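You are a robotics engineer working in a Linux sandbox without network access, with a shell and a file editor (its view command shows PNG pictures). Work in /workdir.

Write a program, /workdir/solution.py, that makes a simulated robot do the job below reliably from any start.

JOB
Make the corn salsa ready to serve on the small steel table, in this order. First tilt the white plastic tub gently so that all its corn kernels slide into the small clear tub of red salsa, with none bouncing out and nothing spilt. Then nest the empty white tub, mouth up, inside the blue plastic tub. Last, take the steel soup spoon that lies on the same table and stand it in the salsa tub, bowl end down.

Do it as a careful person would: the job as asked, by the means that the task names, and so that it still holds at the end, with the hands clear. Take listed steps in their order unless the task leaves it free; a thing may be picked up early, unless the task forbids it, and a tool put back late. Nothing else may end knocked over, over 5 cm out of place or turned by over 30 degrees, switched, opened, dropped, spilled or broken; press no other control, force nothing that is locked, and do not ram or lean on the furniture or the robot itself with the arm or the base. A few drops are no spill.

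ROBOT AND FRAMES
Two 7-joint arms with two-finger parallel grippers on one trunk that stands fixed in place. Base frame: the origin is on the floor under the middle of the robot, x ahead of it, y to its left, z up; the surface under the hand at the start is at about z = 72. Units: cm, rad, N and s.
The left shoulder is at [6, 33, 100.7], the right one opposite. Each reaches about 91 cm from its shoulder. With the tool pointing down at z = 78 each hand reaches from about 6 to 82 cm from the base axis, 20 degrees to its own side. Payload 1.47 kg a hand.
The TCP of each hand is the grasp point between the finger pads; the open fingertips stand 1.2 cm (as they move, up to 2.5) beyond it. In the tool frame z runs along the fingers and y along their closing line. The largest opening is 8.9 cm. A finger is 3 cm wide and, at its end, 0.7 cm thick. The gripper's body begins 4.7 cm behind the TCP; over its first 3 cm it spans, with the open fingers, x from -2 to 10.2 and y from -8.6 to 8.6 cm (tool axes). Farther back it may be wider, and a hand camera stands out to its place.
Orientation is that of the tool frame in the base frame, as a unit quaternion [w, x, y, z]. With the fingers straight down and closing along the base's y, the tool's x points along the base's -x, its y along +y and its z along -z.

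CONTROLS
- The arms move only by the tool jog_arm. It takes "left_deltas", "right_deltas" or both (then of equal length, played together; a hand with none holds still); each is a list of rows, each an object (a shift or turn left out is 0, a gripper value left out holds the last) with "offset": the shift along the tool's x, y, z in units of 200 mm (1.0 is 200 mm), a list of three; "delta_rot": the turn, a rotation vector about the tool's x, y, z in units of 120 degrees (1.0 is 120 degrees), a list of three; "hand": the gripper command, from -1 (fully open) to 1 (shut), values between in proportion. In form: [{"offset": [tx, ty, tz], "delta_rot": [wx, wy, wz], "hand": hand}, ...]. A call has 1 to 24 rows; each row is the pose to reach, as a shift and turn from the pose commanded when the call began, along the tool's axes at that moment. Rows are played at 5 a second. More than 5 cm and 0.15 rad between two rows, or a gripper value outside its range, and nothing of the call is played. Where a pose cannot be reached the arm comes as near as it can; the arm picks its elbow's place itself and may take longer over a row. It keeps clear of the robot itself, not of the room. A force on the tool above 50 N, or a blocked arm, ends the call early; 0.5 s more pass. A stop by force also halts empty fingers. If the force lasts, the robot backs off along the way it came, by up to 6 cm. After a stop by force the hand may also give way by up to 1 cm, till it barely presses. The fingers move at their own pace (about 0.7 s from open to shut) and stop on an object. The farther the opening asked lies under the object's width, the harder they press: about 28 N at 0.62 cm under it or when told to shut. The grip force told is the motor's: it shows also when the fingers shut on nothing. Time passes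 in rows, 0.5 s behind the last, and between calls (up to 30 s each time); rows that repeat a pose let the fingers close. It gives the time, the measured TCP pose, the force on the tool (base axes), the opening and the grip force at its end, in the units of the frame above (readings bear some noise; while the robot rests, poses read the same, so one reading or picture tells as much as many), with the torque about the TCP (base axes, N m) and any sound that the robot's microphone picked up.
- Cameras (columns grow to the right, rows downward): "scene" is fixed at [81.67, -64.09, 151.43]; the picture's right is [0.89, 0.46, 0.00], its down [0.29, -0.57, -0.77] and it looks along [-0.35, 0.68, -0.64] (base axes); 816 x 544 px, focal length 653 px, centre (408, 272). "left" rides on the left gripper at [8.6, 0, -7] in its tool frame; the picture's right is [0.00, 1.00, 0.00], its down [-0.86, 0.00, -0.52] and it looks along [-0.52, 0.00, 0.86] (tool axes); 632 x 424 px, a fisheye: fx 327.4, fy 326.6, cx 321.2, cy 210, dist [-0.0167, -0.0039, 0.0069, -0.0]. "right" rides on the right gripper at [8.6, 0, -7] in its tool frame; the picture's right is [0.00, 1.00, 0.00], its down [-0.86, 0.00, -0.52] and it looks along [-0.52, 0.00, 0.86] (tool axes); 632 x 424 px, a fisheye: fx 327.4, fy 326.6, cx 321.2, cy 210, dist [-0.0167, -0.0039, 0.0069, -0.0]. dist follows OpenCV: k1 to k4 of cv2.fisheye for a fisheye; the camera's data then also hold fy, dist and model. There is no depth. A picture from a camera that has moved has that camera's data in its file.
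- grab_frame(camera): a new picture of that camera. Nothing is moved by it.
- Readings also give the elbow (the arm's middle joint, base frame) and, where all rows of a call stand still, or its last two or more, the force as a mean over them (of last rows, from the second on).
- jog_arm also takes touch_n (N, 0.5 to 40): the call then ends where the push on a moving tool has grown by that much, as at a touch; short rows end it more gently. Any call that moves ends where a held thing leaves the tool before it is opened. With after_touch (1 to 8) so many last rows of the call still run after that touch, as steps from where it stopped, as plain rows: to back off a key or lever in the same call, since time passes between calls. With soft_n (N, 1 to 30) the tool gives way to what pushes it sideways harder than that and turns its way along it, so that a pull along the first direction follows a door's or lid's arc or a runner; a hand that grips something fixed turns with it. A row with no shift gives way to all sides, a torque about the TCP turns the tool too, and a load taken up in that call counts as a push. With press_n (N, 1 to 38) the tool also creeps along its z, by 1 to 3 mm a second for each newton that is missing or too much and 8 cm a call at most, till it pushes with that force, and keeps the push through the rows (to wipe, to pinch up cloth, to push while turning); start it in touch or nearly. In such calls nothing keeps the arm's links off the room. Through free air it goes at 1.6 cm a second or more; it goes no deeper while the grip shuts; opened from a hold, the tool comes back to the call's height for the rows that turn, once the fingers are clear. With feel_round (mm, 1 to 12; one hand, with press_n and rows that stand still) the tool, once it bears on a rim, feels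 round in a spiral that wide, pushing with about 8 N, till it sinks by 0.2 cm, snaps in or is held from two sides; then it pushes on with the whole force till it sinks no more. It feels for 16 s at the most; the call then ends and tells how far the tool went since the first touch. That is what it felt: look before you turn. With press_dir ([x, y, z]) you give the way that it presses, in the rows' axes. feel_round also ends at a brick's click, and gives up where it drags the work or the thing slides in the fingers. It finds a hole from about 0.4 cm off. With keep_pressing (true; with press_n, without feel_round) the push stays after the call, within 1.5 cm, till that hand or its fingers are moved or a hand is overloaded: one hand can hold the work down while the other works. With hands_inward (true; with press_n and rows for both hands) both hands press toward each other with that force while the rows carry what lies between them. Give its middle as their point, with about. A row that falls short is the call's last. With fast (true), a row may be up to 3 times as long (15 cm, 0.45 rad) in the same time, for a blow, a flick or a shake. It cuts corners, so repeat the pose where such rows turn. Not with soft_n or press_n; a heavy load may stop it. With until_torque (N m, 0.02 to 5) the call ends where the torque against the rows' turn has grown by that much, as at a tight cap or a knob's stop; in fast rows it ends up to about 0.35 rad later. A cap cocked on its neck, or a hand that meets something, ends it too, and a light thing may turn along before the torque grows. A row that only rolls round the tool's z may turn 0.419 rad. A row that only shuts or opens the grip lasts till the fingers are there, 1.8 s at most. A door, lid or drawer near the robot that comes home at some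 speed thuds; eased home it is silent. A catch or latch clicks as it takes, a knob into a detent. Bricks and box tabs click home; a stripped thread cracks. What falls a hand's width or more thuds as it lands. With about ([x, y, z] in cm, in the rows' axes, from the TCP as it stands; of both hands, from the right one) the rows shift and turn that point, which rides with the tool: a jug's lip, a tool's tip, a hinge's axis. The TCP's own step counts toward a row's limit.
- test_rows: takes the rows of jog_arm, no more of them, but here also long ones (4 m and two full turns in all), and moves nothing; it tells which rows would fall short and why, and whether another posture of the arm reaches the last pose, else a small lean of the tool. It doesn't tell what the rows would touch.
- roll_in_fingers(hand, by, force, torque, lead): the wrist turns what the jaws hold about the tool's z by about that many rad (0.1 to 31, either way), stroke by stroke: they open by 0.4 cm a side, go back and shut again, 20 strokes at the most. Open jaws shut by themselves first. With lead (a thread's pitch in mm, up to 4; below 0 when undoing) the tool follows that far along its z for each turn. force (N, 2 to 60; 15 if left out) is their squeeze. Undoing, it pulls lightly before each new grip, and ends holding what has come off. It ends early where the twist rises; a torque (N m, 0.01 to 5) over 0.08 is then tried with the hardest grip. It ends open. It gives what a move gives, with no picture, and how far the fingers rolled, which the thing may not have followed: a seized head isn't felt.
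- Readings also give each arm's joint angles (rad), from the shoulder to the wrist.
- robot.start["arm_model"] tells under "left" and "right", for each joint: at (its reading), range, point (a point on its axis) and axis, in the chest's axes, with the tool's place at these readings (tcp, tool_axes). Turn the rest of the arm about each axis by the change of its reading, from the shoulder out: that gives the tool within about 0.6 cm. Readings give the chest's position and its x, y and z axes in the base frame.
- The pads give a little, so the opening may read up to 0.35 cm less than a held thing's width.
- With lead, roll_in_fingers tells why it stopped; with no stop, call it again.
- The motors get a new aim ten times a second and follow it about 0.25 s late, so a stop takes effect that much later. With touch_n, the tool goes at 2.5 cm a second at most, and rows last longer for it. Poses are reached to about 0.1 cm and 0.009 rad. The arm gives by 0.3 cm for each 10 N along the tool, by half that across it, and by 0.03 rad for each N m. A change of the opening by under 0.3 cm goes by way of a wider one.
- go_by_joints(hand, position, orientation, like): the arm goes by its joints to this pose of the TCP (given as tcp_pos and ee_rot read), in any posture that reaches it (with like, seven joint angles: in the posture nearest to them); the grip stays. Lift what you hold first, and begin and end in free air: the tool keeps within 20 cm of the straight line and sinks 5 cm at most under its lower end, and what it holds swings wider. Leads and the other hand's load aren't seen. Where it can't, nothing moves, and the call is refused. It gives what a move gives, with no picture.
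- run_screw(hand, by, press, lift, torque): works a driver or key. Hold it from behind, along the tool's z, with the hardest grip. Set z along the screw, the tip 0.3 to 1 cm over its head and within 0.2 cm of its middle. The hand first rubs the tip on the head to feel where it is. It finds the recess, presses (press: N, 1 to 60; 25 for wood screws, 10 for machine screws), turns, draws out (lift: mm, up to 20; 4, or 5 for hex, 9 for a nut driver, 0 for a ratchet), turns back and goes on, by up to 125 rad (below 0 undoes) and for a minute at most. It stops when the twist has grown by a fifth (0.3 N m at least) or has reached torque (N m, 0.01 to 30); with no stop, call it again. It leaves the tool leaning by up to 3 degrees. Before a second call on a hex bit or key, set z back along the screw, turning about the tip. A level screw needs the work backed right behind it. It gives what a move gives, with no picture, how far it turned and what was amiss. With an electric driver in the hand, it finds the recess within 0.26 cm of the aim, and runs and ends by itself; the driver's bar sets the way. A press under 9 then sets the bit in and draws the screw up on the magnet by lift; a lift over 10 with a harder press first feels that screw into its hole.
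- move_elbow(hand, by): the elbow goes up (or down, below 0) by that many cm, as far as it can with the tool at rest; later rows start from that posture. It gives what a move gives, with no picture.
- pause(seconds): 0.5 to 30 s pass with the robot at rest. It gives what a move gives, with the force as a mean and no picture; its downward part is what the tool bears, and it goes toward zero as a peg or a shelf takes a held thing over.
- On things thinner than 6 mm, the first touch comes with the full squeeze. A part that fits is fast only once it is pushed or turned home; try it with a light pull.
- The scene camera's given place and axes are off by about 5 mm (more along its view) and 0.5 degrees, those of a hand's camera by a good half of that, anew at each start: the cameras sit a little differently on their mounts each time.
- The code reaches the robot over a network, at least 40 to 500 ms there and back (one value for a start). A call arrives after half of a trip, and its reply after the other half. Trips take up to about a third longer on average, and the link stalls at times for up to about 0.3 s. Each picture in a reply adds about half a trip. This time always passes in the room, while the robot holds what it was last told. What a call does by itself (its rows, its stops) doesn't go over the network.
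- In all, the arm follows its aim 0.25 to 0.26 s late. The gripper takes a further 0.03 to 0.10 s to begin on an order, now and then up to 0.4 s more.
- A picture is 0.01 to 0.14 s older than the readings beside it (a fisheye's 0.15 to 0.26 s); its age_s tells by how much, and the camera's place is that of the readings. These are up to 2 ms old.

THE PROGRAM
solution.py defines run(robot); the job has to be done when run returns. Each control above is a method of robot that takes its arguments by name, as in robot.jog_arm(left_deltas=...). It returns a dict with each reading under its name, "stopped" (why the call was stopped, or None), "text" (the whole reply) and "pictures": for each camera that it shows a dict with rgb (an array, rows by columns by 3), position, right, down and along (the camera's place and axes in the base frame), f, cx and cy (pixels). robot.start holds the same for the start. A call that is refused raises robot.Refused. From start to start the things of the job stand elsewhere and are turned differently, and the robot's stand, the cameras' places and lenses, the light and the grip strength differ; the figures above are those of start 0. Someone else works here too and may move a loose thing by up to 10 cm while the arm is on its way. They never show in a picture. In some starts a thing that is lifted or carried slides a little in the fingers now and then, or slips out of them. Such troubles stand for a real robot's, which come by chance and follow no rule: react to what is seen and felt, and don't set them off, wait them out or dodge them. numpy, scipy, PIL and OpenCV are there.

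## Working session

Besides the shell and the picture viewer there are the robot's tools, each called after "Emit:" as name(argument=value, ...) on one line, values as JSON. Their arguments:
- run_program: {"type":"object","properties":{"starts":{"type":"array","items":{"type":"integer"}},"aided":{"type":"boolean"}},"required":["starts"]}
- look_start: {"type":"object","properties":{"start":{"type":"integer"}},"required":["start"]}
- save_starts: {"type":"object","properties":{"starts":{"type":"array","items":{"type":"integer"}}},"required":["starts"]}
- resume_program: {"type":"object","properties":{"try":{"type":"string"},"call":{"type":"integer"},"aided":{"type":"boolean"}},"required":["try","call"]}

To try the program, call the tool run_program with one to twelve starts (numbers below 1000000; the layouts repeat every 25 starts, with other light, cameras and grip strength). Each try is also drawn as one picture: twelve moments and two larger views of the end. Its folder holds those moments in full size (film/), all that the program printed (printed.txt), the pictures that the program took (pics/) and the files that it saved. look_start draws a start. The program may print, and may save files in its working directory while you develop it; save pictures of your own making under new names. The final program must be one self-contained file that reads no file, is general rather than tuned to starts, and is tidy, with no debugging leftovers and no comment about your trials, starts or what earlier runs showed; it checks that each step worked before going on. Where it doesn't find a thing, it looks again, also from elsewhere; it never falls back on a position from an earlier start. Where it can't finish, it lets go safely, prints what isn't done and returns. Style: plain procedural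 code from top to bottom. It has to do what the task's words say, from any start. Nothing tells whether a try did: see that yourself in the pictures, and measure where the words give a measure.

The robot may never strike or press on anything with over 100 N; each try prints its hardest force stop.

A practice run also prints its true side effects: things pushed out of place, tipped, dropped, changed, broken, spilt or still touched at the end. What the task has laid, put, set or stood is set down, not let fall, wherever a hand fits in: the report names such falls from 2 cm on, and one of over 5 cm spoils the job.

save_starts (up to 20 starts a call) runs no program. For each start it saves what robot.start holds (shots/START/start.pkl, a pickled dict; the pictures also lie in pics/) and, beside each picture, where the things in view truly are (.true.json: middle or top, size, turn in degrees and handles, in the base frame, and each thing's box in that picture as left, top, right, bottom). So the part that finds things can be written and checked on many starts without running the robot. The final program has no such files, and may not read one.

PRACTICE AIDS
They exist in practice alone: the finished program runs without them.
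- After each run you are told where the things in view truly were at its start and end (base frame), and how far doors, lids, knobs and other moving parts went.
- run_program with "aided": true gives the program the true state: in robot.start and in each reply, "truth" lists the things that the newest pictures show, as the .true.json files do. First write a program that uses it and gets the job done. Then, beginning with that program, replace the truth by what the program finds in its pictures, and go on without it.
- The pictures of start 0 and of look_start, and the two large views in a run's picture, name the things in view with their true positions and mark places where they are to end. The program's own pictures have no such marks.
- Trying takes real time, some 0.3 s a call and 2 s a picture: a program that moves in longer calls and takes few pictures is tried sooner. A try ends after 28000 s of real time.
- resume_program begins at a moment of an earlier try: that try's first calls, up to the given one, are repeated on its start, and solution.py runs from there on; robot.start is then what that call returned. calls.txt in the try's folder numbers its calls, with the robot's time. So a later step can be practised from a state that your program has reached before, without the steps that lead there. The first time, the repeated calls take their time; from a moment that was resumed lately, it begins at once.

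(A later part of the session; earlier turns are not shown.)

View /tmp/tubs.png

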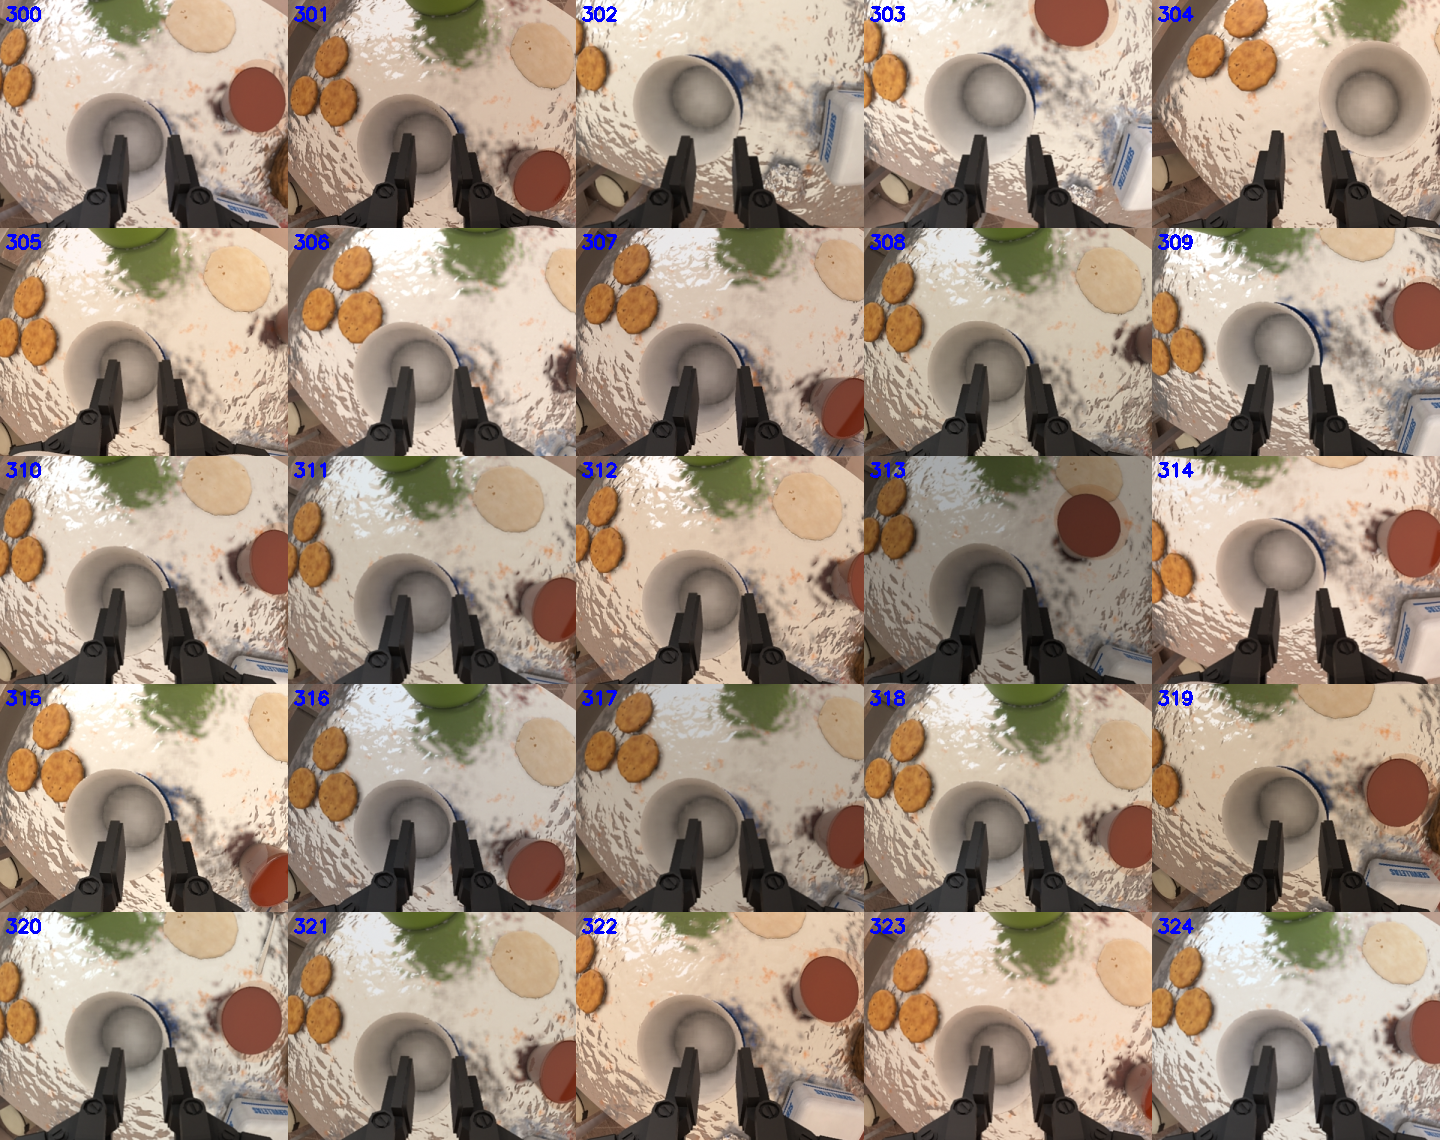

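View /tmp/retry.png

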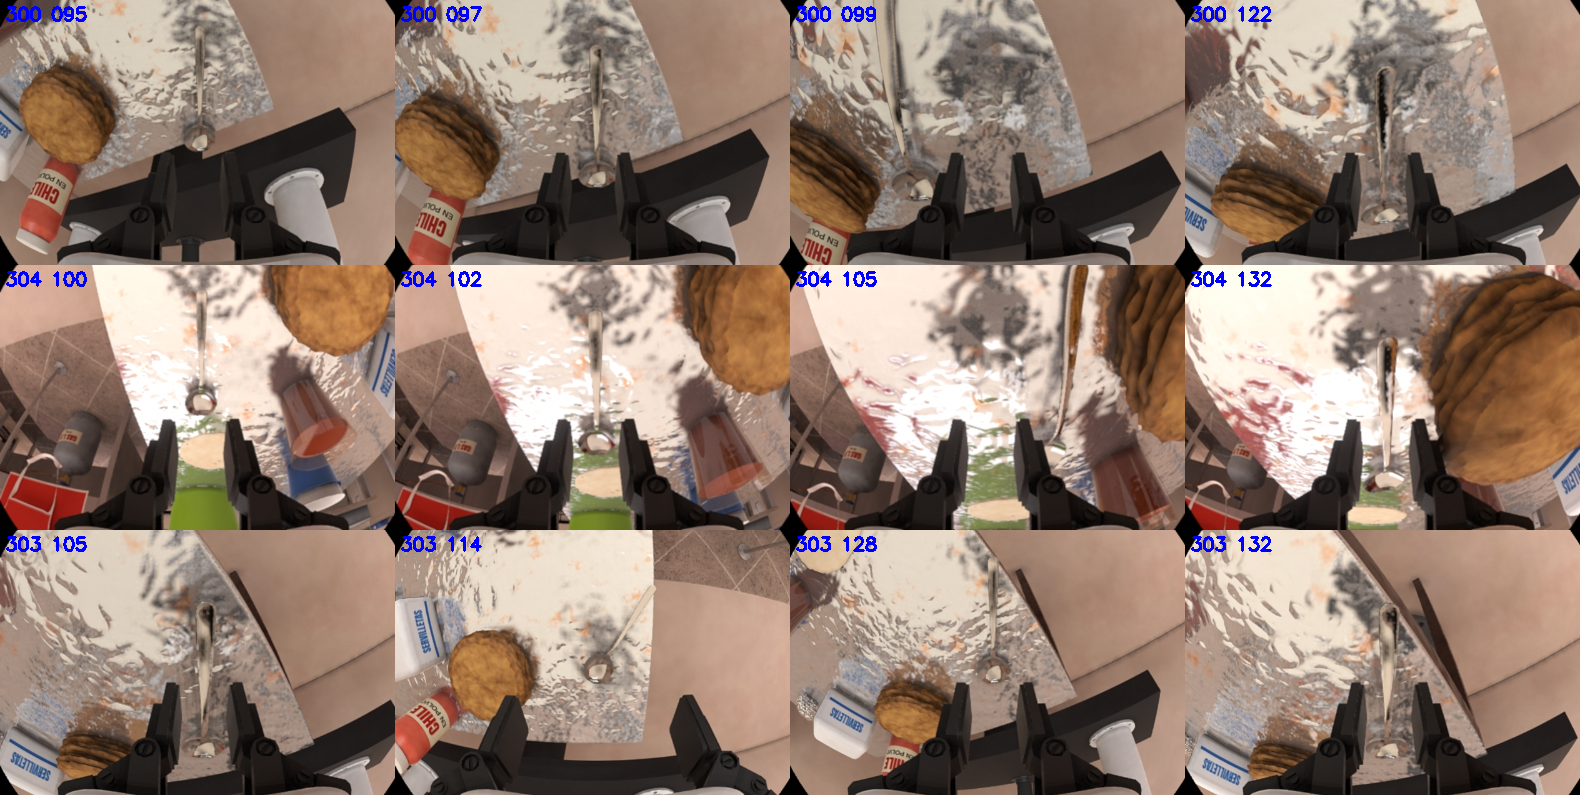

